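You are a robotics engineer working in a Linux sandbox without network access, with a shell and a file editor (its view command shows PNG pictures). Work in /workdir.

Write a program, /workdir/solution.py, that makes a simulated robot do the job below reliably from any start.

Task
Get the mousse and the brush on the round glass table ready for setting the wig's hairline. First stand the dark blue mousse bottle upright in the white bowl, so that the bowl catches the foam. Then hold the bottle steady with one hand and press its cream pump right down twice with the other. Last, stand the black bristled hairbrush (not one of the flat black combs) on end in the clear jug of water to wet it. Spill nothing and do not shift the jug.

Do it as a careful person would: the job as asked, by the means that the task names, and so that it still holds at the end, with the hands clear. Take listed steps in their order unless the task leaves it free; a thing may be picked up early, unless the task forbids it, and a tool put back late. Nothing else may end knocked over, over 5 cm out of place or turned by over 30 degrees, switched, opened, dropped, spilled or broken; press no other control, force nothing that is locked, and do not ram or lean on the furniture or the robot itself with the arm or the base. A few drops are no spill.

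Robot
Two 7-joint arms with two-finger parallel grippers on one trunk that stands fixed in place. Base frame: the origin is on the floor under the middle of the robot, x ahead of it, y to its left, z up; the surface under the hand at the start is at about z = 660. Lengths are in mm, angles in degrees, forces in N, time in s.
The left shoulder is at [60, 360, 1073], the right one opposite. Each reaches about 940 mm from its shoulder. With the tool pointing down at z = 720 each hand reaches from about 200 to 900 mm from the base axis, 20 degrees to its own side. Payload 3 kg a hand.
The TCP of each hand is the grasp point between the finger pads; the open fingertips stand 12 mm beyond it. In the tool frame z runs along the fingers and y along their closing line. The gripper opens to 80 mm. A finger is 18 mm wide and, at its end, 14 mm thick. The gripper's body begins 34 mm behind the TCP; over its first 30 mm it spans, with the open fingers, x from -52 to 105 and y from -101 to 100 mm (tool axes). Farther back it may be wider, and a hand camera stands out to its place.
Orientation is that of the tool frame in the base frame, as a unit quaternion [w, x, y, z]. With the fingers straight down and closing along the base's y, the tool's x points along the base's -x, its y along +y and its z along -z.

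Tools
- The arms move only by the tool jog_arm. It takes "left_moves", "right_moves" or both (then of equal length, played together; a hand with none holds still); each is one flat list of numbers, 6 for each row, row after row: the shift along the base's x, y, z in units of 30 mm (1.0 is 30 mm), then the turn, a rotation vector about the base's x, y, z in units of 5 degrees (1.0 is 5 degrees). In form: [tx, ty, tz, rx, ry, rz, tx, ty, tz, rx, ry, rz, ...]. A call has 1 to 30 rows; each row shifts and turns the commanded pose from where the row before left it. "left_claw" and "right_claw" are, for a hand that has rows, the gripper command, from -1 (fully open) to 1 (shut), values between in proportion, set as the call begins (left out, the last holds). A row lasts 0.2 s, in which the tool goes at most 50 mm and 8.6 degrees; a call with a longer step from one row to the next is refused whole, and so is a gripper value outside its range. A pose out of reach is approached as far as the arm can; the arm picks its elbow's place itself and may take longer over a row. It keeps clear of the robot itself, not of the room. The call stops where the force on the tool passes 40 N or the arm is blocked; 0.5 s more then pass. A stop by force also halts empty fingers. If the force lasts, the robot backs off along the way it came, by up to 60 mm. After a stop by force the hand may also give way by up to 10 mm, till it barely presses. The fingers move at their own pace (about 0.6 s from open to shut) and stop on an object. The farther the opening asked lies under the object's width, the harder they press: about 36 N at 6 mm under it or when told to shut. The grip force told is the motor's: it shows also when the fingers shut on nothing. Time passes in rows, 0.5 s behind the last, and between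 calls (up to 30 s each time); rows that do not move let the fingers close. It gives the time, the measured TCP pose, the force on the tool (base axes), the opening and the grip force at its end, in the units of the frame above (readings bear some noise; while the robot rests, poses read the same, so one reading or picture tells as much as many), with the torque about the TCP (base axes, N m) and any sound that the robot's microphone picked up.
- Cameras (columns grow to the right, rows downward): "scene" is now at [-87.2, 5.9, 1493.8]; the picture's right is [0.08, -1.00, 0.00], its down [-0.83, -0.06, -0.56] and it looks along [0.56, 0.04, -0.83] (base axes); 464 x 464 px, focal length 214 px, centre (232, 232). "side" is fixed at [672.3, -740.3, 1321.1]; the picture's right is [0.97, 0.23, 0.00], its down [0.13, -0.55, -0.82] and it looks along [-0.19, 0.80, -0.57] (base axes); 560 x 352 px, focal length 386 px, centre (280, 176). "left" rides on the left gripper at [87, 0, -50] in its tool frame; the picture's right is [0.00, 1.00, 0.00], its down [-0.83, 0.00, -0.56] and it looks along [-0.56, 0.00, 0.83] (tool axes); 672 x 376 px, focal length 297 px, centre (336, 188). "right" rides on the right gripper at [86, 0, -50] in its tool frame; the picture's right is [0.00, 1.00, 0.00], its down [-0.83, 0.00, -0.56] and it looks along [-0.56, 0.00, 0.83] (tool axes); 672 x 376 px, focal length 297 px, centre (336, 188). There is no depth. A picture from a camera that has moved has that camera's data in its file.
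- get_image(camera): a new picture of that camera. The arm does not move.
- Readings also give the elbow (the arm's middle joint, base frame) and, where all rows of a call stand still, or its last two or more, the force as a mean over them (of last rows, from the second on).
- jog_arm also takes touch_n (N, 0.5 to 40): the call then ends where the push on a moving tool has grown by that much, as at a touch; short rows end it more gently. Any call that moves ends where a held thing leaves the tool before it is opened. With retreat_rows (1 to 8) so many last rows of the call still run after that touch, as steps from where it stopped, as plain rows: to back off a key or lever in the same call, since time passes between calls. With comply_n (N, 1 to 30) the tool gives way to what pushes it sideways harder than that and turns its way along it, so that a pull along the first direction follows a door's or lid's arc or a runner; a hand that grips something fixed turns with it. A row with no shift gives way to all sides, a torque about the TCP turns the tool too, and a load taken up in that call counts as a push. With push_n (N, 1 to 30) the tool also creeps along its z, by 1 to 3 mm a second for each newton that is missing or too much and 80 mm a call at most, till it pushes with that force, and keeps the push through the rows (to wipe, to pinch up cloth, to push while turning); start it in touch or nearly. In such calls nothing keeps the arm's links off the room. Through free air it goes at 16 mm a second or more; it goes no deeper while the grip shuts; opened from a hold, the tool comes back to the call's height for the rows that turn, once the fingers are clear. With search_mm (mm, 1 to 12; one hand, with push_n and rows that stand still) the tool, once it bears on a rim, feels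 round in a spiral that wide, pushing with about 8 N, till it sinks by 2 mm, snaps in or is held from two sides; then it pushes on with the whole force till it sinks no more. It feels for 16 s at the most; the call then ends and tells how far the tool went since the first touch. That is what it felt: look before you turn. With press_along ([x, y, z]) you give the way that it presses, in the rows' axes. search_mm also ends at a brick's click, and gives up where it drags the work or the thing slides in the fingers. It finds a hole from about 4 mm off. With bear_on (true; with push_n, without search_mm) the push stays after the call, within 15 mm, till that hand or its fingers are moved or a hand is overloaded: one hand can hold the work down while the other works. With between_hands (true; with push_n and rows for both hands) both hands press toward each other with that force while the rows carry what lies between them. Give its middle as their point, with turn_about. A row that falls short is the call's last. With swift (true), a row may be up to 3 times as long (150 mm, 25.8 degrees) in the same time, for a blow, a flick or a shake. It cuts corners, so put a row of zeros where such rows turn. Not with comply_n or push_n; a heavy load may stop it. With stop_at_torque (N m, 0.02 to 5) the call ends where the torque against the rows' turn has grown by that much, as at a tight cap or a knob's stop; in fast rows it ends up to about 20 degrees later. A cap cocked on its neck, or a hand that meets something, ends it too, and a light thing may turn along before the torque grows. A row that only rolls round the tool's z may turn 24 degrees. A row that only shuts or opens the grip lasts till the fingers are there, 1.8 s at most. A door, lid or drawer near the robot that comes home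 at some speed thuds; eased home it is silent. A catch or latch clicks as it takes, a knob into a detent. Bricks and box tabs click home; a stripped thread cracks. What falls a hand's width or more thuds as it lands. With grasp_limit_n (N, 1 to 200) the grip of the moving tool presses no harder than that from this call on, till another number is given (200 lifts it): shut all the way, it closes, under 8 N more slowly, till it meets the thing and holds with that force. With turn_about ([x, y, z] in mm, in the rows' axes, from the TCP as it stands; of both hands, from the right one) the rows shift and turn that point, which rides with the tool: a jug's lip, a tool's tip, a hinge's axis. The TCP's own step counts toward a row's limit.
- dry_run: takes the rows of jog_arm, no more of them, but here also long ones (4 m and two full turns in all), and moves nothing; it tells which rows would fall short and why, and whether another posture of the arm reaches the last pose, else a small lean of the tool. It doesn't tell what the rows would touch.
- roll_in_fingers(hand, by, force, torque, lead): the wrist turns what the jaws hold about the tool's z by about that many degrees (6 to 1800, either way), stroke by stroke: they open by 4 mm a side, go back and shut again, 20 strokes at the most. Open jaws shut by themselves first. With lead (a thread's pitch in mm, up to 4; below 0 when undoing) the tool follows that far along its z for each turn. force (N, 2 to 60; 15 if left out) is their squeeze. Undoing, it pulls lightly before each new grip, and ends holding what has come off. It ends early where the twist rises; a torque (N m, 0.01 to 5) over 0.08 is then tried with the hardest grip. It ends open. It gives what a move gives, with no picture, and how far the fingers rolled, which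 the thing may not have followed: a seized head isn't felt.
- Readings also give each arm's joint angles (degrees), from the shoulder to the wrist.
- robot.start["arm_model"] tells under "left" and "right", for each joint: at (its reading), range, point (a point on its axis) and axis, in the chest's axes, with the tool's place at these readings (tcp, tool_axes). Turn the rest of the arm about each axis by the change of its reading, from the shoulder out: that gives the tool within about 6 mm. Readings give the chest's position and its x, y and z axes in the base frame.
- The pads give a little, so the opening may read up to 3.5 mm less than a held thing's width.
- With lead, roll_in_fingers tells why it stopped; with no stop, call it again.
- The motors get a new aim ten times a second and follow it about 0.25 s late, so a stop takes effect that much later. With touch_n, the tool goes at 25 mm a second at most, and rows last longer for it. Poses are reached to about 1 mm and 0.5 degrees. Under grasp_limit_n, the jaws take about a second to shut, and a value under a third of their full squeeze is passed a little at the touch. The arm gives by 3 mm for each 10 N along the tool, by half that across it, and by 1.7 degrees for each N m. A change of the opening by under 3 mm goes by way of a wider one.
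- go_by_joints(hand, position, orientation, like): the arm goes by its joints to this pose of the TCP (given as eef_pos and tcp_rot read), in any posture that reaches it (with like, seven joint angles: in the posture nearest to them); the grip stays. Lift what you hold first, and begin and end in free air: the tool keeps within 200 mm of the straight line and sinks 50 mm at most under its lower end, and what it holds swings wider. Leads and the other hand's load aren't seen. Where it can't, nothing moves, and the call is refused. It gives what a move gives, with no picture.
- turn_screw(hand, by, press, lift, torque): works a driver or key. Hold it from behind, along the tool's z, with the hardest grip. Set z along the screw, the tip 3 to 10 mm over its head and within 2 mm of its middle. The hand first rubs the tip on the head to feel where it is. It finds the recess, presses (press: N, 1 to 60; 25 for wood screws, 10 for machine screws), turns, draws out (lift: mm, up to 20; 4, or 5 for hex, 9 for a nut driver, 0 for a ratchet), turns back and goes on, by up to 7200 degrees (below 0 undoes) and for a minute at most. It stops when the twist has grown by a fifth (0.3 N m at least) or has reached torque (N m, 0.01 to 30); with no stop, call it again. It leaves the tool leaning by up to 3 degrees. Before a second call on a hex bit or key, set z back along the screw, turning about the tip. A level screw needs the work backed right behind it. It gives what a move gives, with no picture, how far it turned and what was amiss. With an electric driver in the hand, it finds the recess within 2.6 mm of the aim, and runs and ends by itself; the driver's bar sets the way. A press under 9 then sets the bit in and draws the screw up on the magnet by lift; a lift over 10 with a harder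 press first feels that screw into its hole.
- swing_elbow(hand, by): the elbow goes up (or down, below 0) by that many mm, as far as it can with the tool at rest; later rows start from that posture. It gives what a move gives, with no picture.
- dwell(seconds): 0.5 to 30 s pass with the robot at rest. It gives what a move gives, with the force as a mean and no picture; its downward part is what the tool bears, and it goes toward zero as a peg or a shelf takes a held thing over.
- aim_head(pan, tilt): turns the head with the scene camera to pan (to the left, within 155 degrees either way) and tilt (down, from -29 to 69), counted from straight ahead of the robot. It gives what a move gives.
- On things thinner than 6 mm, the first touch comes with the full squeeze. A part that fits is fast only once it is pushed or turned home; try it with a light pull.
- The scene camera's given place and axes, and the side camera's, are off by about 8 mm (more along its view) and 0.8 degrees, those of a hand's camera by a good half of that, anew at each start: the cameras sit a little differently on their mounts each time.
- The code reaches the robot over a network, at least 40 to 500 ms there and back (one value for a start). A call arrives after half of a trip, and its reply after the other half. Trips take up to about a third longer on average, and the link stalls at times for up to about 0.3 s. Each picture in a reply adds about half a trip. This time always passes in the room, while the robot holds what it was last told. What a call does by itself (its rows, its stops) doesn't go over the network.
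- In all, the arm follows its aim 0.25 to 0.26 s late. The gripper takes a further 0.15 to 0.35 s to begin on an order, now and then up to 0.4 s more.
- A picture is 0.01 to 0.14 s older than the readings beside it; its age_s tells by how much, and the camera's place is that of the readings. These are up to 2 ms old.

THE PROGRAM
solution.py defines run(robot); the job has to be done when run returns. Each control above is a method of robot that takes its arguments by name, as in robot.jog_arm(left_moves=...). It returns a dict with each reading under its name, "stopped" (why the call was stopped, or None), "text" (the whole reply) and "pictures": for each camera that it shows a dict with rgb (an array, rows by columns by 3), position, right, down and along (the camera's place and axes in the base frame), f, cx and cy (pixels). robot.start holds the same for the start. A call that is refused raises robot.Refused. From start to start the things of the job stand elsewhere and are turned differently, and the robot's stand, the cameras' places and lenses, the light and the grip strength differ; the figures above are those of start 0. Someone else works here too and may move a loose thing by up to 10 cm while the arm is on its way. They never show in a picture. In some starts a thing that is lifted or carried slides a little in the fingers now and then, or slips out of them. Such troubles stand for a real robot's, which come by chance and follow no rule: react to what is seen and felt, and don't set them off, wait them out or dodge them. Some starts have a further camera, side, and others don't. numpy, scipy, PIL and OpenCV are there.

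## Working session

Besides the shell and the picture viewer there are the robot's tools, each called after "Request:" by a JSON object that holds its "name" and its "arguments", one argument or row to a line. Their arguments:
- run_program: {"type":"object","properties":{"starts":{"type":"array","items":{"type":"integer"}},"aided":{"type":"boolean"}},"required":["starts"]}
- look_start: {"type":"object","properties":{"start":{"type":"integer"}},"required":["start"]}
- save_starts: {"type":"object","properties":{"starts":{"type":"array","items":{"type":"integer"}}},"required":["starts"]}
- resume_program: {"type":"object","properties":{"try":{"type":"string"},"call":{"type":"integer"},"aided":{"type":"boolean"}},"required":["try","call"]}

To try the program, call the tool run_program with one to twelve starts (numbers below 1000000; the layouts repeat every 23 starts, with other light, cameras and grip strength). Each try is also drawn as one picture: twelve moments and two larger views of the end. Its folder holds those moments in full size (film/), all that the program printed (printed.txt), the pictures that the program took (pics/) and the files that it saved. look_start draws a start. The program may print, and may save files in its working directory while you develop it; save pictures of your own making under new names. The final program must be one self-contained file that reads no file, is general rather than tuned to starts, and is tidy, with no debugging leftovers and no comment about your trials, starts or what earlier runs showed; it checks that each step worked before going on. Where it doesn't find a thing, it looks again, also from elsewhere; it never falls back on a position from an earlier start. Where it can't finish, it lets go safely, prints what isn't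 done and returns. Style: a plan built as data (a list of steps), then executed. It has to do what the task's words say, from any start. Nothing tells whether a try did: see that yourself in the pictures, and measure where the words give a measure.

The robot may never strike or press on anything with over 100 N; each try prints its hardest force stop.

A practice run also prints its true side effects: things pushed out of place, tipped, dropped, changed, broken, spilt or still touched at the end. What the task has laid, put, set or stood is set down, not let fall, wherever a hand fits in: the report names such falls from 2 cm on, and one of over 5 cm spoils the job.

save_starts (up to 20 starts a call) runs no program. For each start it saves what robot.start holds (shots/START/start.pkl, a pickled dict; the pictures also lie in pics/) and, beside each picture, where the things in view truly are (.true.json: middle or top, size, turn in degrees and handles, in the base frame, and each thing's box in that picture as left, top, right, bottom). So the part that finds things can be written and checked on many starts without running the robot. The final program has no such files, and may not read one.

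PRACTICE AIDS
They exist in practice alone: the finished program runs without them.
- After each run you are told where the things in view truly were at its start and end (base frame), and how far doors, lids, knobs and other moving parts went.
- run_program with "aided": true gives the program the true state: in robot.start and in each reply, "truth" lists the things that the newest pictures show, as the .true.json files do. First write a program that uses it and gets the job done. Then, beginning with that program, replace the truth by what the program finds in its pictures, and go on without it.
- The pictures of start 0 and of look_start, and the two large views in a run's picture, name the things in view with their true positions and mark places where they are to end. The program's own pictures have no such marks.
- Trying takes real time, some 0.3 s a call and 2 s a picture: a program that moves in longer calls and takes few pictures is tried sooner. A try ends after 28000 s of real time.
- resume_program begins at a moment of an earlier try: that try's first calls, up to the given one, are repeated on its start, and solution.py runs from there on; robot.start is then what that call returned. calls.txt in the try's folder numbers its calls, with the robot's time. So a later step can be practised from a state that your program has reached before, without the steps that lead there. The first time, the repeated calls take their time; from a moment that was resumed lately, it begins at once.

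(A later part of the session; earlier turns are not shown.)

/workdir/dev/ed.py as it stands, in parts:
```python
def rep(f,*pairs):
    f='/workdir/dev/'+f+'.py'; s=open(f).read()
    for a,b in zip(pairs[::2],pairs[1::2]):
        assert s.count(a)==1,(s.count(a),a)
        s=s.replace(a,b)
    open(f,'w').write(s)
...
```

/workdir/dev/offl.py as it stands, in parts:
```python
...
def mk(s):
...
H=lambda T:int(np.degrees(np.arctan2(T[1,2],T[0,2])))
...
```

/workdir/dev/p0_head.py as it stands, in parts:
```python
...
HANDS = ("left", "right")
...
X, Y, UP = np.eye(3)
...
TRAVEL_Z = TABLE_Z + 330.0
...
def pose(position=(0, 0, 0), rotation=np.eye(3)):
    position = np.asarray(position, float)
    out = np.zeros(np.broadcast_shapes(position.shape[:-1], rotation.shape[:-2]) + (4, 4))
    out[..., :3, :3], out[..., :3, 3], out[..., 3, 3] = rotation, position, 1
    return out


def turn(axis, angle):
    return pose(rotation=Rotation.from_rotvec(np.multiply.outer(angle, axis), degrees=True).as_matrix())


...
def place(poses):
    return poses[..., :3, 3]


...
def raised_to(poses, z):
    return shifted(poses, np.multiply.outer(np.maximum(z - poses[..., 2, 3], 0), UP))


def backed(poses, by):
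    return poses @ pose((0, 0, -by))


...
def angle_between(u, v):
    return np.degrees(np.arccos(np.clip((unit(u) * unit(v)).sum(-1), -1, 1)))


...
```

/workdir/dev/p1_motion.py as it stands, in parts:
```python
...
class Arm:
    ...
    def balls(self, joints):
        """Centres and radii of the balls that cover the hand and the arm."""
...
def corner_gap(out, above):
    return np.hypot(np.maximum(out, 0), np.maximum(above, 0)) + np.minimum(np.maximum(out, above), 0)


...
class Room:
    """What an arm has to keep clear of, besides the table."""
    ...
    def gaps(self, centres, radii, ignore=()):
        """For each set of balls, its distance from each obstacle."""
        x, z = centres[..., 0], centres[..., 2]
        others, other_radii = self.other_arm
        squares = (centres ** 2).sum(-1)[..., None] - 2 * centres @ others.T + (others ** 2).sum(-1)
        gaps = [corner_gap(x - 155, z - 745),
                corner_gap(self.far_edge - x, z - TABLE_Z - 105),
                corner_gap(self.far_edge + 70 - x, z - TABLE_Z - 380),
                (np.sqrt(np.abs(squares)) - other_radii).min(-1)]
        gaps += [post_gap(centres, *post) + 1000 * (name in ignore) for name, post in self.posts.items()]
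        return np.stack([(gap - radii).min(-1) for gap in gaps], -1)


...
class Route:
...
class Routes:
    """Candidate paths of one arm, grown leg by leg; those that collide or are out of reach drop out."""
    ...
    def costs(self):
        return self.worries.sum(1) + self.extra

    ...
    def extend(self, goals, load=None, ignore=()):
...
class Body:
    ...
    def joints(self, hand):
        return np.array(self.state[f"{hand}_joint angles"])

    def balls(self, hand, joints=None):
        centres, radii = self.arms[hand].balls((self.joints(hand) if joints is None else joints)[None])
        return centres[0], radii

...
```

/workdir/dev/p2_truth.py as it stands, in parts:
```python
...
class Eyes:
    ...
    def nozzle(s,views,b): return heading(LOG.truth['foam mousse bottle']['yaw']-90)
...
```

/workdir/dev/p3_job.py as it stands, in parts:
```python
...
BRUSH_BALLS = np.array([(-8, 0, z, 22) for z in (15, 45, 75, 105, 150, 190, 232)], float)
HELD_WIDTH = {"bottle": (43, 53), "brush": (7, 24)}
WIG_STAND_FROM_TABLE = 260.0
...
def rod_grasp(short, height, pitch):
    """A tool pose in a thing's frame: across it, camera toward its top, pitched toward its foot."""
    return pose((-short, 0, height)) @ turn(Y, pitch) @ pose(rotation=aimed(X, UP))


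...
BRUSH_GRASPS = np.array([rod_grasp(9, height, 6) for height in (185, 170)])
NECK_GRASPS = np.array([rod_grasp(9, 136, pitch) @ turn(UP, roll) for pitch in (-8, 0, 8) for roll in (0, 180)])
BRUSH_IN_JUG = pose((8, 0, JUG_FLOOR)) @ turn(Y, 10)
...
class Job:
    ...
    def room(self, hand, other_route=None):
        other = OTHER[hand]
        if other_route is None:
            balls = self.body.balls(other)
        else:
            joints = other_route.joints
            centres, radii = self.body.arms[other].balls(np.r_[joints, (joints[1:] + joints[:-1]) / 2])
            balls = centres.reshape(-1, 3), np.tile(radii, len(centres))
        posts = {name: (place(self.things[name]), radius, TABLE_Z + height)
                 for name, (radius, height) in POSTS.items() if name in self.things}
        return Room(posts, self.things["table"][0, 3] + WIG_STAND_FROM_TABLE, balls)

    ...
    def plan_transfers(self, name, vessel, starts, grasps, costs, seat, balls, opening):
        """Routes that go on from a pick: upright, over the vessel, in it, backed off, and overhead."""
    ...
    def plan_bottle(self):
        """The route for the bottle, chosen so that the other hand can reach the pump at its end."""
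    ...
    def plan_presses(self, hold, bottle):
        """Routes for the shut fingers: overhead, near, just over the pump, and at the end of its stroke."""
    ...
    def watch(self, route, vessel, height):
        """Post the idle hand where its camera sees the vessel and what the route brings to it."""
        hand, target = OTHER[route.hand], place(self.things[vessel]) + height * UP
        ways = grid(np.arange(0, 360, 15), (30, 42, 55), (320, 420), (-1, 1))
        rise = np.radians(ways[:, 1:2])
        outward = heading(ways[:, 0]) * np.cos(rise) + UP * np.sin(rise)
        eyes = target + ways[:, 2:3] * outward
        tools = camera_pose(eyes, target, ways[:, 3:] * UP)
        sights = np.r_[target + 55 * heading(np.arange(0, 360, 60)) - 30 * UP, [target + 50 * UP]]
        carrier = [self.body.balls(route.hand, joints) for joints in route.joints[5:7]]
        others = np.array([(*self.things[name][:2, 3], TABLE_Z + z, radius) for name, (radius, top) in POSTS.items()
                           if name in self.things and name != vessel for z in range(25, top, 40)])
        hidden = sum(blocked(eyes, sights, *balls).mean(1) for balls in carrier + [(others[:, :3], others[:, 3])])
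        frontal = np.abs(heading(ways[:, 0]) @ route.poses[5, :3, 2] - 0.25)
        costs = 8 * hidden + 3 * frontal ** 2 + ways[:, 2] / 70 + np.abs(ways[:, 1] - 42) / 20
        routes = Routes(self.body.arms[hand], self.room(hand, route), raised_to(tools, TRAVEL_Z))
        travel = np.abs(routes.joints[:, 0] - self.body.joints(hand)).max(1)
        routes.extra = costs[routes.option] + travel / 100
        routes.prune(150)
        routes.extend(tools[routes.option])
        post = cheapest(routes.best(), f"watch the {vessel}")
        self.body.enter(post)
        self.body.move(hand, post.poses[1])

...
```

```bash
cd /workdir && cat dev/p2_truth.py dev/truthpose.py dev/debug.py dev/offl.py dev/viz.py dev/ed.py mont.py
```

```text
TABLE_RADIUS=450.
def lying(spots, angles, z):
    return pose(np.concatenate([spots, np.full_like(spots[..., :1], z)], -1), aimed(heading(angles), -UP))
def blocked(eyes, points, centres, radii):
    """For each eye and point, whether one of the balls lies between them."""
    rays = points - eyes[:, None]
    length = np.linalg.norm(rays, axis=2, keepdims=True)
    to_ball = centres - eyes[:, None]
    along = (rays / length) @ to_ball.transpose(0, 2, 1)
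    miss = (to_ball ** 2).sum(2)[:, None] - along ** 2
    return ((miss < radii ** 2) & (along > 0) & (along < length)).any(2)
class Eyes:
    def __init__(s,body): s.body=body
    def shoot(s,h):
        import inspect
        LOG.tag='-'.join([f.function for f in inspect.stack()[1:5] if f.function not in('look','run','_run','<listcomp>')][:2][::-1])
        return s.body.robot.get_image(camera=h)
    def calibrate(s,shots): pass
    def view(s,x): return x
    def look(s,hands=HANDS): return [s.shoot(h) for h in hands]
    def find(s,name,views,near=None): return true_pose(LOG.truth,name)
    def nozzle(s,views,b): return heading(LOG.truth['foam mousse bottle']['yaw']-90)
    def flat_things(s,views):
        w=np.array(LOG.truth['yellow hair wax stick']['centre'])*[1,1,0]-[727,-177,0]
        return np.r_[np.linspace([435,443,663],[645,443,663],12),np.linspace([780,30,662],[870,-160,662],12)]+w
    def seat(s,load,tool,views):
        if load.name=='brush': return load.seat
        T=true_pose(LOG.truth,'bottle'); return np.linalg.inv(tool)@pose(place(T),aimed(T[:3,2],(tool@load.seat)[:3,0]))
def true_pose(t,name):
    try:
        if name in('table','wax stick'):
            c=np.array(t['yellow hair wax stick']['centre']); c[2]=660
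            return pose(c+[-127,377,0] if name=='table' else c)
        if name=='bowl': b=t['tint bowl']; return pose([*b.get('centre',b.get('top'))[:2],660])
        if name=='jug': j=t['water jug']; return pose(np.array([*j['centre'][:2],660])-9*heading(j['yaw']))
        if name=='bottle':
            c=np.array(t['foam mousse bottle']['centre']); a=-unit(np.array(t['foam mousse pump']['axis']))
            return pose(c-73*a,aimed(a,X if a[2]>.7 else -UP))
        b=t['vent brush']; a=np.radians(b['tilt']); z=-heading(b['yaw'])*np.cos(a)+UP*np.sin(a)
        return pose(b['centre'],aimed(z,-UP+1e-3*X))@pose((6,0,-127.5))
    except KeyError: return None


import pickle, time
class Logged:
    def __init__(s, robot):
        s._r = robot; s.start = robot.start; s.Refused = robot.Refused; s.truth = {}; s.n = 0; s.k = 0; s.tag = ''; s.last = robot.start
        s.f = open('log.txt', 'w'); s._up(robot.start)
        pickle.dump({k: v for k, v in robot.start.items() if k != 'pictures'}, open('start.pkl', 'wb'))
    def _up(s, o):
        for x in o.get('truth') or []:
            s.truth[x['name']] = x
        if 'left_eef_pos' in o: s.last = o
    def note(s, *a):
        print(*a, file=s.f, flush=True)
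    def __getattr__(s, name):
        fn = getattr(s._r, name)
        def call(**kw):
            try: o = fn(**kw)
            except s.Refused as e:
                s.note('REFUSED', name, str(e)[:200]); raise
            s._up(o); s.k += 1
            if name == 'get_image':
                c = kw['camera']; P = dict(o['pictures'][c]); P['png'] = cv2.imencode('.png', P.pop('rgb'))[1]
                pickle.dump(dict(P, cam=c, truth=dict(s.truth), state={k: v for k, v in s.last.items() if k not in ('pictures', 'truth', 'text')}), open(f'p{s.n:02d}_{c}_{s.tag}.pkl', 'wb'))
                s.note(s.k, 'pic', s.n, c, s.tag); s.n += 1
            else:
                for h in HANDS:
                    if h + '_moves' in kw or kw.get('hand') == h or name == 'dwell':
                        s.note(s.k, name[:5], h[0], o['t'], o[h + '_eef_pos'], 'F', o[h + '_ft_force'], 'op', o[h + '_opening'], o[h + '_gripper_force'], 'q', [int(x) for x in o[h + '_joint angles']], ('like', [int(x) for x in kw['like']]) if 'like' in kw else '', (o['stopped'] or '')[:110], [l for l in o['text'].split('\n') if 'sound' in l or 'hear' in l or 'short' in l] or '')
            return o
        return call
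_run = run
def run(robot):
    global LOG
    np.set_printoptions(suppress=True, precision=1, linewidth=200)
    LOG = Logged(robot)
    _run(LOG)
import sys,pickle,json,glob,time
for f in ['p0_head','p1_motion','p2_truth','truthpose','p3_job']: exec(open(f'/workdir/dev/{f}.py').read())
np.set_printoptions(suppress=True,precision=1,linewidth=200)
class R: pass
def mk(s):
    r=R(); r.start=pickle.load(open(f'shots/{s}/start.pkl','rb')); th={}
    for k in (s,s+23):
      for f in glob.glob(f'shots/{k}/pics/*.true.json'):
        for t in json.load(open(f))['things']: th[t['name']]=t
    if 'yellow hair wax stick' not in th: th['yellow hair wax stick']={'centre':np.array(th['wide-tooth comb']['centre'])+[187,-620,0]}
    j=Job(r); j.things={n:true_pose(th,n) for n in ("table", "wax stick", "bottle", "bowl", "brush", "jug")}
    global LOG; LOG=R(); LOG.truth=th
    j.nozzle=j.eyes.nozzle(0,0); j.clutter=j.eyes.flat_things(0)
    for h in HANDS: r.start[h+'_joint angles']=j.parking[h].joints[0]
    return j
H=lambda T:int(np.degrees(np.arctan2(T[1,2],T[0,2])))
if __name__=='__main__':
  for s in map(int,sys.argv[1:]):
    j=mk(s); t=time.time(); o=f'{s}: '
    try:
        r=j.plan_bottle()[0]; o+=f'{r.hand} c{r.cost:.1f} {H(r.poses[2])}>{H(r.poses[6])} z{r.poses[4][2,3]:.0f} noz{angle_between(r.poses[2][:3,2],j.nozzle):.0f} t{time.time()-t:.1f}'
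    except Setback as e: o+=str(e)
    j.things['bottle']=j.things['bowl']; t=time.time()
    rs=j.plan_brush(np.broadcast_to(j.things["brush"], BRUSH_GRASPS.shape),BRUSH_GRASPS,np.array([0,1.]))
    o+=' | direct '+(f'{rs[0].hand} c{rs[0].cost:.1f} g{rs[0].option} >{H(rs[0].poses[6])}' if rs else '-')+f' t{time.time()-t:.1f}'
    t=time.time(); rs=sorted(j.plan_relay(),key=lambda r:r.cost)
    o+=' | relay '+(f'{rs[0].hand} c{rs[0].cost:.1f} g{rs[0].option} {place(rs[0].poses[2])[:2]}>{place(rs[0].poses[5])} turn {between(rs[0].poses[2],rs[0].poses[5])[1][2]:.0f}' if rs else '-')+f' t{time.time()-t:.1f}'
    print(o,flush=True)
import pickle,glob,numpy as np,cv2,sys
sys.path.insert(0,'/workdir')
from mont import mont
def proj(P,X):
    d=np.asarray(X,float)-P['position']; z=d@P['along']
    return np.stack([P['cx']+P['f']*(d@P['right'])/z,P['cy']+P['f']*(d@P['down'])/z],-1)
def plane(P,o,a,b,ar,br,s=3,grid=10,gain=1):
    A=np.arange(ar[0],ar[1],1/s);B=np.arange(br[1],br[0],-1/s)
    X=np.array(o,float)+A[None,:,None]*np.array(a,float)+B[:,None,None]*np.array(b,float)
    uv=proj(P,X).astype(np.float32)-.5
    im=cv2.remap(np.ascontiguousarray(P['rgb'][...,::-1]),uv[...,0],uv[...,1],cv2.INTER_CUBIC)
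    im=np.clip(im*float(gain),0,255).astype(np.uint8)
    if grid:
        g=im.copy()
        for x in range(int(np.ceil(ar[0]/grid))*grid,int(ar[1]),grid):
            cv2.line(g,(int((x-ar[0])*s),0),(int((x-ar[0])*s),9999),(0,255,0) if x%50 else (0,0,255),1)
            if x%50==0: cv2.putText(im,str(x),(int((x-ar[0])*s),12),0,.4,(0,255,255))
        for y in range(int(np.ceil(br[0]/grid))*grid,int(br[1]),grid):
            cv2.line(g,(0,int((br[1]-y)*s)),(9999,int((br[1]-y)*s)),(0,255,0) if y%50 else (0,0,255),1)
            if y%50==0: cv2.putText(im,str(y),(0,int((br[1]-y)*s)),0,.4,(0,255,255))
        im=cv2.addWeighted(im,.8,g,.2,0)
    return im
def side(P,c,ar,br,**k):
    d=np.r_[np.array(c[:2])-P['position'][:2],0];d/=np.linalg.norm(d)
    return plane(P,[c[0],c[1],0],np.cross(d,[0,0,1]),[0,0,1],ar,br,**k)
def L(pat): return pickle.load(open(sorted(glob.glob(pat))[0],'rb'))
def L(pat):
    P=pickle.load(open(sorted(glob.glob(pat))[0],'rb'))
    if 'png' in P: P['rgb']=cv2.imdecode(P['png'],1)
    return P
def bgr(P): return np.ascontiguousarray(P['rgb'][...,::-1])
def rep(f,*pairs):
    f='/workdir/dev/'+f+'.py'; s=open(f).read()
    for a,b in zip(pairs[::2],pairs[1::2]):
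        assert s.count(a)==1,(s.count(a),a)
        s=s.replace(a,b)
    open(f,'w').write(s)
def span(f,a,b,new):
    f='/workdir/dev/'+f+'.py'; s=open(f).read()
    assert s.count(a)==1,(s.count(a),a)
    i=s.index(a); j=s.index(b,i+1) if b else len(s)
    open(f,'w').write(s[:i]+new+s[j:])
import sys,cv2,numpy as np
def mont(files,out,cols,scale=1.0,crop=None):
    ims=[]
    for f in files:
        im=cv2.imread(f) if isinstance(f,str) else f
        if crop: im=im[crop[1]:crop[3],crop[0]:crop[2]]
        im=cv2.resize(im,None,fx=scale,fy=scale,interpolation=cv2.INTER_CUBIC if scale>1 else cv2.INTER_AREA)
        if isinstance(f,str): cv2.putText(im,f[-34:],(2,12),0,0.4,(0,255,255),1)
        ims.append(im)
    h=max(i.shape[0] for i in ims);w=max(i.shape[1] for i in ims)
    rows=(len(ims)+cols-1)//cols
    M=np.zeros((rows*h,cols*w,3),np.uint8)
    for k,i in enumerate(ims):
        M[k//cols*h:k//cols*h+i.shape[0],k%cols*w:k%cols*w+i.shape[1]]=i
    cv2.imwrite(out,M)
if __name__=='__main__':
    mont(sys.argv[4:],sys.argv[1],int(sys.argv[2]),float(sys.argv[3]))
```

View /workdir/start0/pics/000_scene.png

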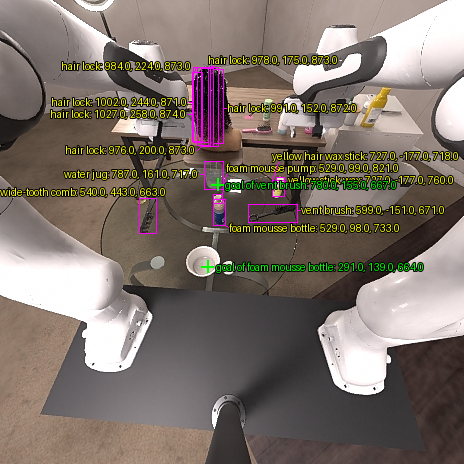

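View /workdir/start0/pics/000_side.png

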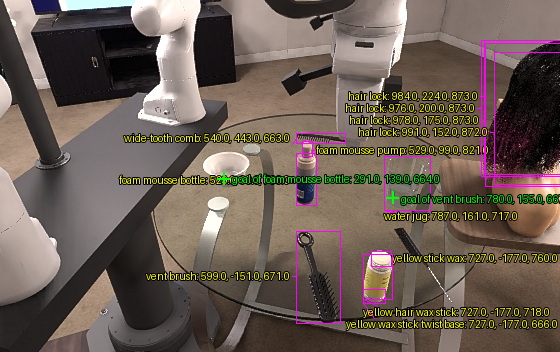

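```bash
cd /workdir && cat > /tmp/d1.py <<'E'
import sys; sys.argv=['x']
exec(open('/workdir/dev/offl.py').read().split("if __name__")[0])
for s in (6,15):
    j=mk(s); j.things['bottle']=j.things['bowl']
    print({k:place(v) for k,v in j.things.items()}, j.things['brush'][:3,2])
    for hand in HANDS:
        tools=j.things['brush']@NECK_GRASPS
        r=Routes(j.body.arms[hand], j.room(hand), raised_to(backed(tools,70),TRAVEL_Z),opening=40)
        print(hand,len(r.option), r.costs[:5])
        r.prune=lambda most=None: None
        r.extend(backed(tools,70)[r.option]); print(r.worries[:3])
        r.extend(tools[r.option]); print(r.worries[:3])
E
OMP_NUM_THREADS=1 python3 /tmp/d1.py
```

```text
{'table': array([600., 250., 660.]), 'wax stick': array([ 727., -127.,  660.]), 'bottle': array([287., 159., 660.]), 'bowl': array([287., 159., 660.]), 'brush': array([585.7,  11.8, 665. ]), 'jug': array([796.4, 245. , 660. ])} [ 0.1 -1.   0. ]
left 8 [0.  0.  0.  4.3 5.6]
[[0.  0.  0.  0.  0.  0.  0.  2.2 0.  0.  0.  0. ]
 [0.  0.  0.  0.  0.  0.  0.  3.4 0.  0.  0.  0. ]
 [0.  0.  0.  0.  0.  0.  0.  4.2 0.  0.  0.  0. ]]
[[0.  0.  0.  0.  0.  0.  0.  inf 0.  0.  0.  0.2]
 [0.  0.  0.  0.  0.  0.  0.  inf 0.  0.  0.  0.3]
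 [0.  0.  0.  0.  0.  0.  0.  inf 0.  0.  0.  0.8]]
right 6 [0.  0.  0.  0.2 2. ]
[[0.  0.  0.  0.  0.  0.  0.  2.2 0.  0.  0.  0. ]
 [0.  0.  0.  0.  0.  0.  0.  3.4 0.  0.  0.  0. ]
 [0.  0.  0.  0.  0.  0.  0.  4.2 0.  0.  0.  0. ]]
[[ 0.  0.  0.  0.  0.  0.  0. inf  0.  0.  0.  0.]
 [ 0.  0.  0.  0.  0.  0.  0. inf  0.  0.  0.  0.]
 [ 0.  0.  0.  0.  0.  0.  0. inf  0.  0.  0.  0.]]
{'table': array([650., 299., 660.]), 'wax stick': array([777., -78., 660.]), 'bottle': array([378., 153., 660.]), 'bowl': array([378., 153., 660.]), 'brush': array([643.9,  73. , 665. ]), 'jug': array([529.5, 246. , 660. ])} [ 0.1 -1.   0. ]
left 7 [0.  0.  0.  4.3 5.6]
[[0.  0.  0.  0.  0.  0.  0.  2.  0.  0.  0.  0. ]
 [0.  0.  0.  0.  0.  0.  0.  3.7 0.  0.  0.  0. ]
 [0.  0.  0.  0.  0.  0.  0.  5.1 0.  0.  0.  0.1]]
[[0.  0.  0.  0.  0.  0.  0.  inf 0.  0.  0.  0.3]
 [0.  0.  0.  0.  0.  0.  0.  inf 0.  0.  0.  0.5]
 [0.  0.  0.  0.  0.  0.  0.  inf 0.  0.  0.1 1. ]]
right 6 [0.  0.  0.  0.3 1.4]
[[0.  0.  0.  0.  0.  0.  0.  2.  0.  0.  0.  0. ]
 [0.  0.  0.  0.  0.  0.  0.  3.7 0.  0.  0.  0. ]
 [0.  0.  0.  0.  0.  0.  0.  5.1 0.  0.  0.  0. ]]
[[ 0.  0.  0.  0.  0.  0.  0. inf  0.  0.  0.  0.]
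 [ 0.  0.  0.  0.  0.  0.  0. inf  0.  0.  0.  0.]
 [ 0.  0.  0.  0.  0.  0.  0. inf  0.  0.  0.  0.]]
```

```bash
cd /workdir/dev && python3 - <<'E'
from ed import *
rep('p3_job','''NECK_GRASPS = np.array([rod_grasp(9, 136, pitch) @ turn(UP, roll) for pitch in (-8, 0, 8) for roll in (0, 180)])''','''NECK_GRASPS = np.array([rod_grasp(9, height, 0) @ turn(UP, roll) for height in (136, 90) for roll in (0, 180)])''','"brush": (7, 24)','"brush": (7, 50)')
E
cd /workdir && cat > mka.sh <<'E'
#!/bin/sh
cd /workdir; cat dev/p0_head.py dev/p1_motion.py dev/p2_truth.py dev/truthpose.py dev/p3_job.py dev/debug.py > solution.py
E
chmod +x mka.sh; ./mka.sh; OMP_NUM_THREADS=1 python3 dev/offl.py 6 15 1 5
```

```text
6: left c13.1 45>150 z840 noz28 t3.5 | direct left c26.4 g0 >15 t0.3 | relay left c4.7 g3 [595.1 -77.7]>[619.   32.9 704. ] turn -36 t4.1
15: right c11.8 105>105 z840 noz27 t2.9 | direct - t0.1 | relay left c3.3 g3 [651.7 -16.6]>[669.   81.9 704. ] turn -35 t4.7
1: left c15.4 59>59 z840 noz161 t3.8 | direct - t0.1 | relay left c6.8 g3 [655.2 -52.1]>[588.  -0. 704.] turn -148 t3.7
5: right c12.9 59>89 z840 noz41 t5.2 | direct - t0.1 | relay left c12.6 g3 [ 605.2 -102.1]>[631.  316.1 824. ] turn 92 t3.5
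```

Request:
{"name": "run_program", "arguments": {
  "starts": [0,1],
  "aided": true
}}

```text
start 0: the program ran to its end; ended at 112 s after 72 calls; force stops 0; side effects: none; picture: runs/009_start0/film.png
truly, at the start (base frame, mm): foam mousse bottle middle [529.0, 98.0, 733.0], turned -161.0 degrees; tint bowl top [291.0, 139.0, 664.0], turned 50.0 degrees; foam mousse pump middle [529.0, 99.0, 821.0], slid to -0.0 (shut 0.0, open 13.0); vent brush middle [599.0, -151.0, 671.0], turned -67.0 degrees; water jug middle [787.0, 161.0, 717.0], turned 39.0 degrees; yellow stick wax middle [727.0, -177.0, 760.0], slid to 8.0 (shut 0.0, open 8.0); yellow hair wax stick middle [727.0, -177.0, 718.0], turned 68.0 degrees; yellow wax stick twist base middle [727.0, -177.0, 666.0], turned to 540.0 degrees (shut 0.0, open 540.0); wide-tooth comb middle [540.0, 443.0, 663.0], turned -180.0 degrees; hair lock middle [976.0, 200.0, 873.0]; hair lock middle [984.0, 224.0, 873.0]; hair lock middle [978.0, 175.0, 873.0]; hair lock middle [1002.0, 244.0, 871.0]; hair lock middle [991.0, 152.0, 872.0]; hair lock middle [1027.0, 258.0, 874.0]
truly, at the end (base frame, mm): foam mousse bottle middle [529.0, 98.0, 733.0], turned -161.0 degrees; tint bowl top [291.0, 139.0, 664.0], turned 50.0 degrees; foam mousse pump middle [529.0, 99.0, 821.0], slid to -0.0 (shut 0.0, open 13.0); vent brush middle [599.0, -151.0, 671.0], turned -67.0 degrees; water jug middle [787.0, 161.0, 717.0], turned 39.0 degrees; yellow stick wax middle [727.0, -177.0, 760.0], slid to 8.0 (shut 0.0, open 8.0); tint bowl middle [291.0, 139.0, 689.0], turned 50.0 degrees; yellow hair wax stick middle [727.0, -177.0, 718.0], turned 68.0 degrees; yellow wax stick twist base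 middle [727.0, -177.0, 666.0], turned to 540.0 degrees (shut 0.0, open 540.0); tail comb middle [825.0, -64.0, 662.0], turned 115.0 degrees
truly, parts that move: foam mousse pump slides from 0 (shut) to 13 (open) mm: -0 at the start, -0 to -0 on the way, -0 at the end; yellow stick wax slides from 0 (shut) to 8 (open) mm: 8 at the start, 8 to 8 on the way, 8 at the end; yellow wax stick twist base turns from 0 (shut) to 540 (open) degrees: 540 at the start, 540 to 540 on the way, 540 at the end
stand_bottle SETBACK it found no way there; nothing moved
stand_bottle SETBACK it found no way there; nothing moved
stand_bottle SETBACK it found no way there; nothing moved
stand_bottle SETBACK it found no way there; nothing moved

start 1: the program ran to its end; ended at 119 s after 72 calls; force stops 0; side effects: none; picture: runs/009_start1/film.png
truly, at the start (base frame, mm): foam mousse bottle middle [673.0, 174.0, 733.0], turned -45.0 degrees; tint bowl top [311.0, 178.0, 664.0], turned 88.0 degrees; foam mousse pump middle [672.0, 173.0, 821.0], slid to -0.0 (shut 0.0, open 13.0); vent brush middle [687.0, -72.0, 671.0], turned 148.0 degrees; water jug middle [798.0, 296.0, 717.0], turned -80.0 degrees; yellow stick wax middle [777.0, -77.0, 760.0], slid to 8.0 (shut 0.0, open 8.0); yellow hair wax stick middle [777.0, -77.0, 718.0], turned 68.0 degrees; yellow wax stick twist base middle [777.0, -77.0, 666.0], turned to 540.0 degrees (shut 0.0, open 540.0); tint bowl middle [311.0, 178.0, 689.0], turned 88.0 degrees
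truly, at the end (base frame, mm): foam mousse bottle middle [673.0, 174.0, 733.0], turned -45.0 degrees; tint bowl top [311.0, 178.0, 664.0], turned 88.0 degrees; foam mousse pump middle [672.0, 173.0, 821.0], slid to -0.0 (shut 0.0, open 13.0); vent brush middle [687.0, -72.0, 671.0], turned 148.0 degrees; water jug middle [798.0, 296.0, 717.0], turned -80.0 degrees; yellow stick wax middle [777.0, -77.0, 760.0], slid to 8.0 (shut 0.0, open 8.0); yellow hair wax stick middle [777.0, -77.0, 718.0], turned 68.0 degrees; tail comb middle [875.0, 36.0, 662.0], turned 115.0 degrees; yellow wax stick twist base middle [777.0, -77.0, 666.0], turned to 540.0 degrees (shut 0.0, open 540.0); hair lock middle [1028.0, 275.0, 873.0]; hair lock middle [1041.0, 252.0, 872.0]; hair lock middle [1026.0, 300.0, 873.0]
truly, parts that move: foam mousse pump slides from 0 (shut) to 13 (open) mm: -0 at the start, -0 to -0 on the way, -0 at the end; yellow stick wax slides from 0 (shut) to 8 (open) mm: 8 at the start, 8 to 8 on the way, 8 at the end; yellow wax stick twist base turns from 0 (shut) to 540 (open) degrees: 540 at the start, 540 to 540 on the way, 540 at the end
stand_bottle SETBACK it found no way there; nothing moved
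stand_bottle SETBACK it found no way there; nothing moved
stand_bottle SETBACK it found no way there; nothing moved
stand_bottle SETBACK it found no way there; nothing moved
```

```bash
cd /workdir && head -32 runs/009_start0/log.txt; echo; head -24 runs/009_start1/log.txt | tail -12; sed -n 10,22p runs/009_start0/calls.txt | cut -c1-400
```

```text
1 jog_a l 2.1 [432.5, 190.8, 1005.7] F [0.0, -0.2, 0.2] op 80.1 0.0 q [9, -4, 8, 132, 14, 77, 9]   
1 jog_a r 2.1 [433.2, -120.1, 1006.6] F [0.9, 0.2, 1.5] op 80.2 0.1 q [14, 0, 11, 127, 17, 76, 16]   
2 pic 0 left <module>-survey
3 pic 1 right <module>-survey
4 jog_a l 5.2 [641.5, 254.9, 1010.0] F [-0.5, -0.5, 0.4] op 80.1 0.0 q [5, 18, 3, 100, 5, 75, 6]   
4 jog_a r 5.2 [639.7, -107.4, 1007.4] F [-0.9, 1.0, 1.0] op 80.2 0.1 q [12, 26, 8, 90, 10, 77, 16]   
5 pic 2 left <module>-survey
6 pic 3 right <module>-survey
7 jog_a l 9.2 [468.2, 490.1, 1048.8] F [0.0, 0.8, 0.1] op 80.1 0.1 q [-18, 3, -11, 119, 26, 96, -43]   
7 jog_a r 9.2 [469.4, -427.3, 1048.7] F [1.3, 1.4, 0.3] op 80.2 0.1 q [-15, 0, -8, 124, 30, 94, -40]   
8 pic 4 left <module>-survey
9 pic 5 right <module>-survey
10 go_by l 17.4 [510.5, 30.1, 990.1] F [-0.3, 0.3, -0.1] op 80.1 0.1 q [46, 37, 11, 91, -57, 115, -37] ('like', [45, 37, 12, 91, -58, 115, -37])  
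REFUSED go_by_joints it found no way there; nothing moved
REFUSED go_by_joints it found no way there; nothing moved
REFUSED go_by_joints it found no way there; nothing moved
11 go_by r 20.8 [440.2, -347.2, 1018.0] F [0.1, 0.2, -0.5] op 80.2 0.0 q [-7, 0, 0, 126, 16, 94, -39] ('like', [-3, 0, -3, 126, 16, 94, -39])  
REFUSED go_by_joints it found no way there; nothing moved
SETBACK it found no way there; nothing moved
12 go_by r 22.8 [468.5, -426.9, 1050.0] F [-0.8, -0.4, -0.8] op 80.2 0.0 q [-15, 0, -9, 124, 30, 94, -40] ('like', [-22, 0, -2, 124, 30, 94, -40])  
13 jog_a r 23.8 [468.4, -426.7, 1050.0] F [-0.3, 0.3, 0.1] op 80.2 0.0 q [-15, 0, -9, 124, 30, 94, -40]   
14 go_by l 26.9 [469.3, 490.7, 1047.7] F [0.5, -0.1, 1.3] op 80.1 0.1 q [-22, 3, -8, 119, 26, 96, -43] ('like', [-24, 3, -5, 119, 25, 96, -43])  
15 jog_a l 27.9 [469.4, 490.5, 1047.6] F [-0.4, 1.0, 0.2] op 80.1 0.1 q [-22, 3, -8, 119, 26, 96, -43]   
16 jog_a l 30.3 [433.6, 190.2, 1005.2] F [-0.6, 0.1, 0.0] op 80.1 0.1 q [0, -4, 18, 132, 15, 77, 9]   
16 jog_a r 30.3 [434.3, -119.1, 1005.0] F [0.4, 0.7, 0.6] op 80.2 0.0 q [0, 0, 25, 126, 17, 76, 16]   
17 pic 6 left start_over-survey
18 pic 7 right start_over-survey
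19 jog_a l 33.4 [641.7, 255.6, 1010.3] F [0.6, -0.4, 0.4] op 80.1 0.2 q [-6, 19, 16, 100, 1, 75, 8]   
19 jog_a r 33.4 [638.1, -111.4, 1008.1] F [0.1, 0.4, -0.5] op 80.2 0.0 q [2, 27, 20, 90, 4, 77, 19]   
20 pic 8 left start_over-survey
21 pic 9 right start_over-survey
22 jog_a l 37.2 [468.5, 491.0, 1047.2] F [-0.1, 0.0, 0.0] op 80.1 0.1 q [-31, 3, 0, 119, 25, 95, -43]   

10 go_by l 18.4 [638.0, 112.8, 990.2] F [-0.5, -0.3, -0.3] op 80.1 0.0 q [46, 32, -5, 101, -71, 87, -46] ('like', [46, 32, -5, 101, -71, 87, -45])  
REFUSED go_by_joints it found no way there; nothing moved
REFUSED go_by_joints it found no way there; nothing moved
11 go_by r 22.1 [465.3, -263.0, 1004.2] F [0.6, 0.1, -0.5] op 79.8 0.1 q [15, 14, -2, 111, 1, 104, -41] ('like', [17, 14, -4, 111, 1, 104, -41])  
REFUSED go_by_joints it found no way there; nothing moved
REFUSED go_by_joints it found no way there; nothing moved
SETBACK it found no way there; nothing moved
12 go_by r 25.0 [468.7, -427.5, 1049.4] F [-0.8, -0.6, -0.1] op 79.8 0.1 q [-16, 0, -8, 124, 30, 95, -40] ('like', [-22, 0, -2, 124, 30, 94, -40])  
13 jog_a r 26.1 [468.9, -427.4, 1049.5] F [0.6, -0.5, 0.1] op 79.8 0.2 q [-16, 0, -8, 124, 30, 95, -40]   
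14 go_by l 29.4 [469.7, 490.1, 1047.5] F [0.1, 0.2, 0.1] op 80.1 0.1 q [-21, 3, -9, 119, 26, 96, -43] ('like', [-24, 3, -5, 119, 25, 96, -43])  
15 jog_a l 30.5 [469.9, 489.8, 1047.5] F [0.0, -0.6, 1.0] op 80.1 0.1 q [-21, 3, -9, 119, 26, 96, -43]   
16 jog_a l 33.1 [434.0, 188.7, 1008.0] F [0.1, 0.6, -0.6] op 80.1 0.2 q [0, -4, 17, 131, 15, 78, 9]   
10 17.4 s go_by_joints
11 20.8 s go_by_joints
12 22.8 s go_by_joints
13 23.8 s jog_arm
14 26.9 s go_by_joints
15 27.9 s jog_arm
16 30.3 s jog_arm
17 30.6 s get_image
18 31.1 s get_image
19 33.4 s jog_arm
20 33.7 s get_image
21 34.2 s get_image
22 37.2 s jog_arm
```

```bash
cd /workdir && sed -i "s/s.note('REFUSED', name, str(e)\[:200\])/s.note('REFUSED', name, str(e)[:200], {k: np.round(v, 2).tolist() if k != 'hand' else v for k, v in kw.items()})/" dev/debug.py && cat > /tmp/d1.py <<'E'
import sys; A=sys.argv[1:]
exec(open('/workdir/dev/offl.py').read().split("if __name__")[0])
for s in map(int,A):
    j=mk(s); r=j.plan_bottle()[0]
    j.body.state[r.hand+'_joint angles']=r.joints[0]
    def enter(p):
        c,rad=j.body.balls(p.hand,p.joints[0])
        print(s,r.hand,place(r.poses[0]),H(r.poses[0]),'bowl',place(j.things['bowl']),H(r.poses[6]),'watch',place(p.poses[0]),place(p.poses[1]),p.poses[0][:3,2],p.joints[0],p.cost,j.room(p.hand).gaps(c,rad)[3])
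    j.body.enter=enter; j.body.move=lambda *a:0
    j.watch(r,'bowl',85)
E
OMP_NUM_THREADS=1 python3 /tmp/d1.py 0 1 2 3 4 5 6 7
```

```text
0 left [510.8  29.9 990. ] 75 bowl [291. 139. 660.] 165 watch [ 97.7  87.2 990. ] [ 97.7  87.2 866.1] [ 1.   0.3 -0.1] [ 82.6   6.1  29.1 143.7 -81.9  89.2 -30.4] 6.915934246800642 128.75988787534516
1 left [637.8 113.  990. ] 59 bowl [311. 178. 660.] 59 watch [ 14.  257.6 990. ] [ 14.  257.6 871.9] [ 1.  -0.3  0.1] [ 97.4  57.6  26.3  70.9 -85.6 134.7 -46.5] 11.569058097967687 103.0967353274826
2 right [299.9  58.8 990. ] 15 bowl [337. 216. 660.] 29 watch [337.  416.1 990. ] [337.  416.1 866.1] [ 0.  -1.  -0.1] [-31.2   0.4 -14.4 149.2  45.6 104.   21.4] 5.538072204957583 235.6693236338573
3 right [553.2  35.9 990. ] 105 bowl [305. 171. 660.] 89 watch [478.3 271.  990. ] [478.3 271.  866.1] [-0.9 -0.5 -0.1] [ -5.3  31.2   1.8 102.   31.4 123.4  23.4] 5.499971165445082 188.5947197578393
4 left [679.   30.8 990. ] 29 bowl [405. -13. 660.] 45 watch [ 599. -207.  990.] [ 599.  -207.   933.1] [-0.7  0.7 -0.1] [ -7.2  44.1   6.7  82.3  48.4 118.4  41.5] 8.185409487942055 70.32730631348137
5 right [564.8 -99.  990. ] 59 bowl [408.  54. 660.] 89 watch [544.6  90.6 990. ] [544.6  90.6 931.3] [-0.2 -0.1 -1. ] [  -2.5   13.5   30.5  114.2    2.8   64.3 -138.6] 5.574562052186613 113.23550091628164
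6 left [618.2  17.2 990. ] 45 bowl [287. 159. 660.] 150 watch [164.6  88.3 990. ] [164.6  88.3 931.3] [ 0.2  0.1 -1. ] [  5.8 -40.7  74.8 145.4  42.5  45.   19.3] 6.259424741404709 53.62910929229173
7 left [470.   59.8 990. ] 29 bowl [326.  61. 660.] 75 watch [541.7  61.  998.2] [541.7  61.  998.2] [-0.2  0.  -1. ] [   8.5   31.    37.3   91.5   -9.2   73.5 -133.4] 7.797626234197448 49.9805835667468
```

```bash
cd /workdir/dev && python3 - <<'E'
from ed import *
rep('p3_job','''        return Room(posts,''','''        posts.update({side: (arm.points[0], 80, arm.points[0, 2]) for side, arm in self.body.arms.items()})
        return Room(posts,''',
'''        costs = 8 * hidden + 3 * frontal ** 2 + ways[:, 2] / 70 + np.abs(ways[:, 1] - 42) / 20
''','''        costs = 8 * hidden + 3 * frontal ** 2 + ways[:, 2] / 70 + np.abs(ways[:, 1] - 42) / 20
        costs[eyes[:, 0] < 230] = np.inf
''')
rep('p1_motion','''        gaps = [corner_gap(x - 155, z - 745),''','''        gaps = [corner_gap(x - 155, z - 745), x + 10,''')
E
cd /workdir; OMP_NUM_THREADS=1 python3 /tmp/d1.py 0 1 2 6; ./mka.sh
```

```text
Traceback (most recent call last):
  File "/tmp/d1.py", line 10, in <module>
    j.watch(r,'bowl',85)
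    ~~~~~~~^^^^^^^^^^^^^
  File "<string>", line 246, in watch
  File "<string>", line 183, in cheapest
Setback: there is no clear way to watch the bowl
```

Request:
{"name": "run_program", "arguments": {
  "starts": [0,1],
  "aided": true
}}

```text
start 0: the program ran to its end; ended at 97 s after 52 calls; force stops 0; side effects: none; picture: runs/010_start0/film.png
truly, at the start (base frame, mm): foam mousse bottle middle [529.0, 98.0, 733.0], turned -161.0 degrees; tint bowl top [291.0, 139.0, 664.0], turned 50.0 degrees; foam mousse pump middle [529.0, 99.0, 821.0], slid to -0.0 (shut 0.0, open 13.0); vent brush middle [599.0, -151.0, 671.0], turned -67.0 degrees; water jug middle [787.0, 161.0, 717.0], turned 39.0 degrees; yellow stick wax middle [727.0, -177.0, 760.0], slid to 8.0 (shut 0.0, open 8.0); yellow hair wax stick middle [727.0, -177.0, 718.0], turned 68.0 degrees; yellow wax stick twist base middle [727.0, -177.0, 666.0], turned to 540.0 degrees (shut 0.0, open 540.0); wide-tooth comb middle [540.0, 443.0, 663.0], turned -180.0 degrees; hair lock middle [976.0, 200.0, 873.0]; hair lock middle [984.0, 224.0, 873.0]; hair lock middle [978.0, 175.0, 873.0]; hair lock middle [1002.0, 244.0, 871.0]; hair lock middle [991.0, 152.0, 872.0]; hair lock middle [1027.0, 258.0, 874.0]
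truly, at the end (base frame, mm): foam mousse bottle middle [529.0, 98.0, 733.0], turned -161.0 degrees; tint bowl top [291.0, 139.0, 664.0], turned 50.0 degrees; foam mousse pump middle [529.0, 99.0, 821.0], slid to -0.0 (shut 0.0, open 13.0); vent brush middle [599.0, -151.0, 671.0], turned -67.0 degrees; water jug middle [787.0, 161.0, 717.0], turned 39.0 degrees; yellow stick wax middle [727.0, -177.0, 760.0], slid to 8.0 (shut 0.0, open 8.0); tint bowl middle [291.0, 139.0, 689.0], turned 50.0 degrees; yellow hair wax stick middle [727.0, -177.0, 718.0], turned 68.0 degrees; yellow wax stick twist base middle [727.0, -177.0, 666.0], turned to 540.0 degrees (shut 0.0, open 540.0); tail comb middle [825.0, -64.0, 662.0], turned 115.0 degrees
truly, parts that move: foam mousse pump slides from 0 (shut) to 13 (open) mm: -0 at the start, -0 to -0 on the way, -0 at the end; yellow stick wax slides from 0 (shut) to 8 (open) mm: 8 at the start, 8 to 8 on the way, 8 at the end; yellow wax stick twist base turns from 0 (shut) to 540 (open) degrees: 540 at the start, 540 to 540 on the way, 540 at the end
stand_bottle SETBACK there is no clear way to watch the bowl
stand_bottle SETBACK there is no clear way to watch the bowl
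stand_bottle SETBACK there is no clear way to watch the bowl
stand_bottle SETBACK there is no clear way to watch the bowl

start 1: the program ran to its end; ended at 99 s after 52 calls; force stops 0; side effects: none; picture: runs/010_start1/film.png
truly, at the start (base frame, mm): foam mousse bottle middle [673.0, 174.0, 733.0], turned -45.0 degrees; tint bowl top [311.0, 178.0, 664.0], turned 88.0 degrees; foam mousse pump middle [672.0, 173.0, 821.0], slid to -0.0 (shut 0.0, open 13.0); vent brush middle [687.0, -72.0, 671.0], turned 148.0 degrees; water jug middle [798.0, 296.0, 717.0], turned -80.0 degrees; yellow stick wax middle [777.0, -77.0, 760.0], slid to 8.0 (shut 0.0, open 8.0); yellow hair wax stick middle [777.0, -77.0, 718.0], turned 68.0 degrees; yellow wax stick twist base middle [777.0, -77.0, 666.0], turned to 540.0 degrees (shut 0.0, open 540.0); tint bowl middle [311.0, 178.0, 689.0], turned 88.0 degrees
truly, at the end (base frame, mm): foam mousse bottle middle [673.0, 174.0, 733.0], turned -45.0 degrees; tint bowl top [311.0, 178.0, 664.0], turned 88.0 degrees; foam mousse pump middle [672.0, 173.0, 821.0], slid to -0.0 (shut 0.0, open 13.0); vent brush middle [687.0, -72.0, 671.0], turned 148.0 degrees; water jug middle [798.0, 296.0, 717.0], turned -80.0 degrees; yellow stick wax middle [777.0, -77.0, 760.0], slid to 8.0 (shut 0.0, open 8.0); yellow hair wax stick middle [777.0, -77.0, 718.0], turned 68.0 degrees; tail comb middle [875.0, 36.0, 662.0], turned 115.0 degrees; yellow wax stick twist base middle [777.0, -77.0, 666.0], turned to 540.0 degrees (shut 0.0, open 540.0); hair lock middle [1028.0, 275.0, 873.0]; hair lock middle [1041.0, 252.0, 872.0]; hair lock middle [1026.0, 300.0, 873.0]
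truly, parts that move: foam mousse pump slides from 0 (shut) to 13 (open) mm: -0 at the start, -0 to -0 on the way, -0 at the end; yellow stick wax slides from 0 (shut) to 8 (open) mm: 8 at the start, 8 to 8 on the way, 8 at the end; yellow wax stick twist base turns from 0 (shut) to 540 (open) degrees: 540 at the start, 540 to 540 on the way, 540 at the end
stand_bottle SETBACK there is no clear way to watch the bowl
stand_bottle SETBACK there is no clear way to watch the bowl
stand_bottle SETBACK there is no clear way to watch the bowl
stand_bottle SETBACK there is no clear way to watch the bowl
```

```bash
cd /workdir && cat > /tmp/d2.py <<'E'
import sys; A=sys.argv[1:]
exec(open('/workdir/dev/offl.py').read().split("if __name__")[0])
for s in map(int,A):
    j=mk(s); self=j
    starts = self.things["bottle"] @ turn(UP, np.arange(0, 360, 15))
    grasps = np.broadcast_to(BOTTLE_GRASP, starts.shape)
    foam = np.interp(angle_between(starts[:, :3, 0], self.nozzle), (35, 70, 120, 160), (0, 6, 6, 2.5))
    routes = self.plan_transfers("bottle", "bowl", starts, grasps, foam, pose((0, 0, BOWL_FLOOR)), BOTTLE_BALLS, 80)
    print(s,place(j.things['bottle']),place(j.things['bowl']),np.degrees(np.arctan2(j.nozzle[1],j.nozzle[0])))
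    for h in HANDS:
      o=[]
      for r in [r for r in routes if r.hand==h][:30:3]:
        hold = Route(r.hand, 0, r.poses[6:7], r.joints[6:7], 0)
        p=self.plan_presses(hold, hold.poses[0] @ np.linalg.inv(BOTTLE_GRASP))
        o.append(f'{H(r.poses[2])}>{H(r.poses[6])} {r.cost:.1f}+{p[0].cost if p else 99:.1f}')
      print(' ',h,' | '.join(o))
E
OMP_NUM_THREADS=1 python3 /tmp/d2.py 0 1 4 6 7
```

```text
0 [529.  98. 660.] [291. 139. 660.] 109.0
  left 75>89 8.5+99.0 | 75>119 8.9+99.0 | 75>119 9.1+99.0 | 75>135 9.3+99.0 | 75>180 9.6+3.5 | 89>89 9.8+99.0 | 75>180 9.9+99.0 | 75>-165 10.0+12.6 | 75>-149 10.3+8.5 | 89>165 10.5+4.6
  right 105>105 8.4+6.3 | 89>105 8.6+6.3 | 75>105 8.7+6.3 | 75>119 8.9+10.6 | 89>165 9.2+15.5 | 105>180 10.0+9.6 | 75>135 10.3+14.8 | 105>89 10.7+4.0 | 75>105 10.8+6.3 | 105>119 10.9+10.6
1 [673. 174. 660.] [311. 178. 660.] -135.0
  left 59>75 11.0+99.0 | 59>89 11.2+99.0 | 59>105 11.4+99.0 | 59>119 11.5+99.0 | 29>89 11.7+99.0 | 45>119 11.8+99.0 | 59>150 11.9+11.1 | 59>59 12.0+4.8 | 59>165 12.1+8.7 | 59>89 12.2+5.3
  right 59>105 11.8+5.1 | 59>150 12.3+99.0 | 75>105 12.7+5.1 | 75>135 12.8+9.9 | 59>89 14.3+3.7 | 59>135 14.6+9.9 | 89>105 14.8+5.1 | 89>150 14.9+99.0 | 75>89 15.2+3.7 | 75>135 15.3+9.9
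4 [740.  66. 660.] [405. -13. 660.] 49.00000000000001
  left 29>45 8.5+3.2 | 29>59 8.7+3.2 | 29>29 8.9+3.2 | 15>59 9.0+3.2 | 29>75 9.3+3.2 | 15>75 9.6+3.4 | 29>15 10.1+3.2 | 29>45 10.9+3.2 | 15>45 11.2+3.2 | 15>0 11.3+3.1
  right 15>-45 10.8+3.2 | 15>-75 11.2+3.4 | 0>-30 11.8+3.2 | 15>0 12.9+3.1 | 45>105 13.0+3.2 | 45>105 13.2+3.2 | 45>119 13.4+3.4 | 45>135 13.5+3.4 | 15>-75 13.7+3.4 | 45>165 13.9+3.3
6 [668.  67. 660.] [287. 159. 660.] 20.0
  left 45>89 8.9+99.0 | 29>89 9.2+99.0 | 29>105 9.3+99.0 | 29>119 9.5+99.0 | 45>150 9.6+8.8 | 0>89 9.8+99.0 | 45>75 9.9+99.0 | 0>105 9.9+99.0 | 29>165 10.0+6.9 | 0>119 10.1+99.0
  right 59>105 11.2+7.9 | 59>150 11.7+10.5 | 59>119 13.7+14.6 | 59>150 14.1+10.5 | 59>180 16.7+10.5 | 45>119 17.3+14.6 | 45>165 17.9+15.9 | 45>119 18.7+14.6 | 45>165 18.8+15.9 | 75>105 19.8+7.9
7 [531.  95. 660.] [326.  61. 660.] 81.0
  left 29>75 14.1+3.4 | 29>105 14.5+99.0 | 29>105 14.7+99.0 | 45>89 14.8+99.0 | 29>119 14.9+99.0 | 45>105 15.0+99.0 | 29>150 15.2+11.9 | 45>119 15.4+99.0 | 29>59 15.5+3.2 | 45>135 15.6+99.0
  right 15>45 23.9+3.2 | -15>45 26.0+3.2 | 29>29 26.9+3.2 | 15>45 27.4+3.2 | -45>45 28.3+3.2 | 29>45 29.2+3.2 | -15>45 31.0+3.2 | 29>29 31.3+3.2 | 15>29 32.6+3.2 | 0>45 33.8+3.2
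```

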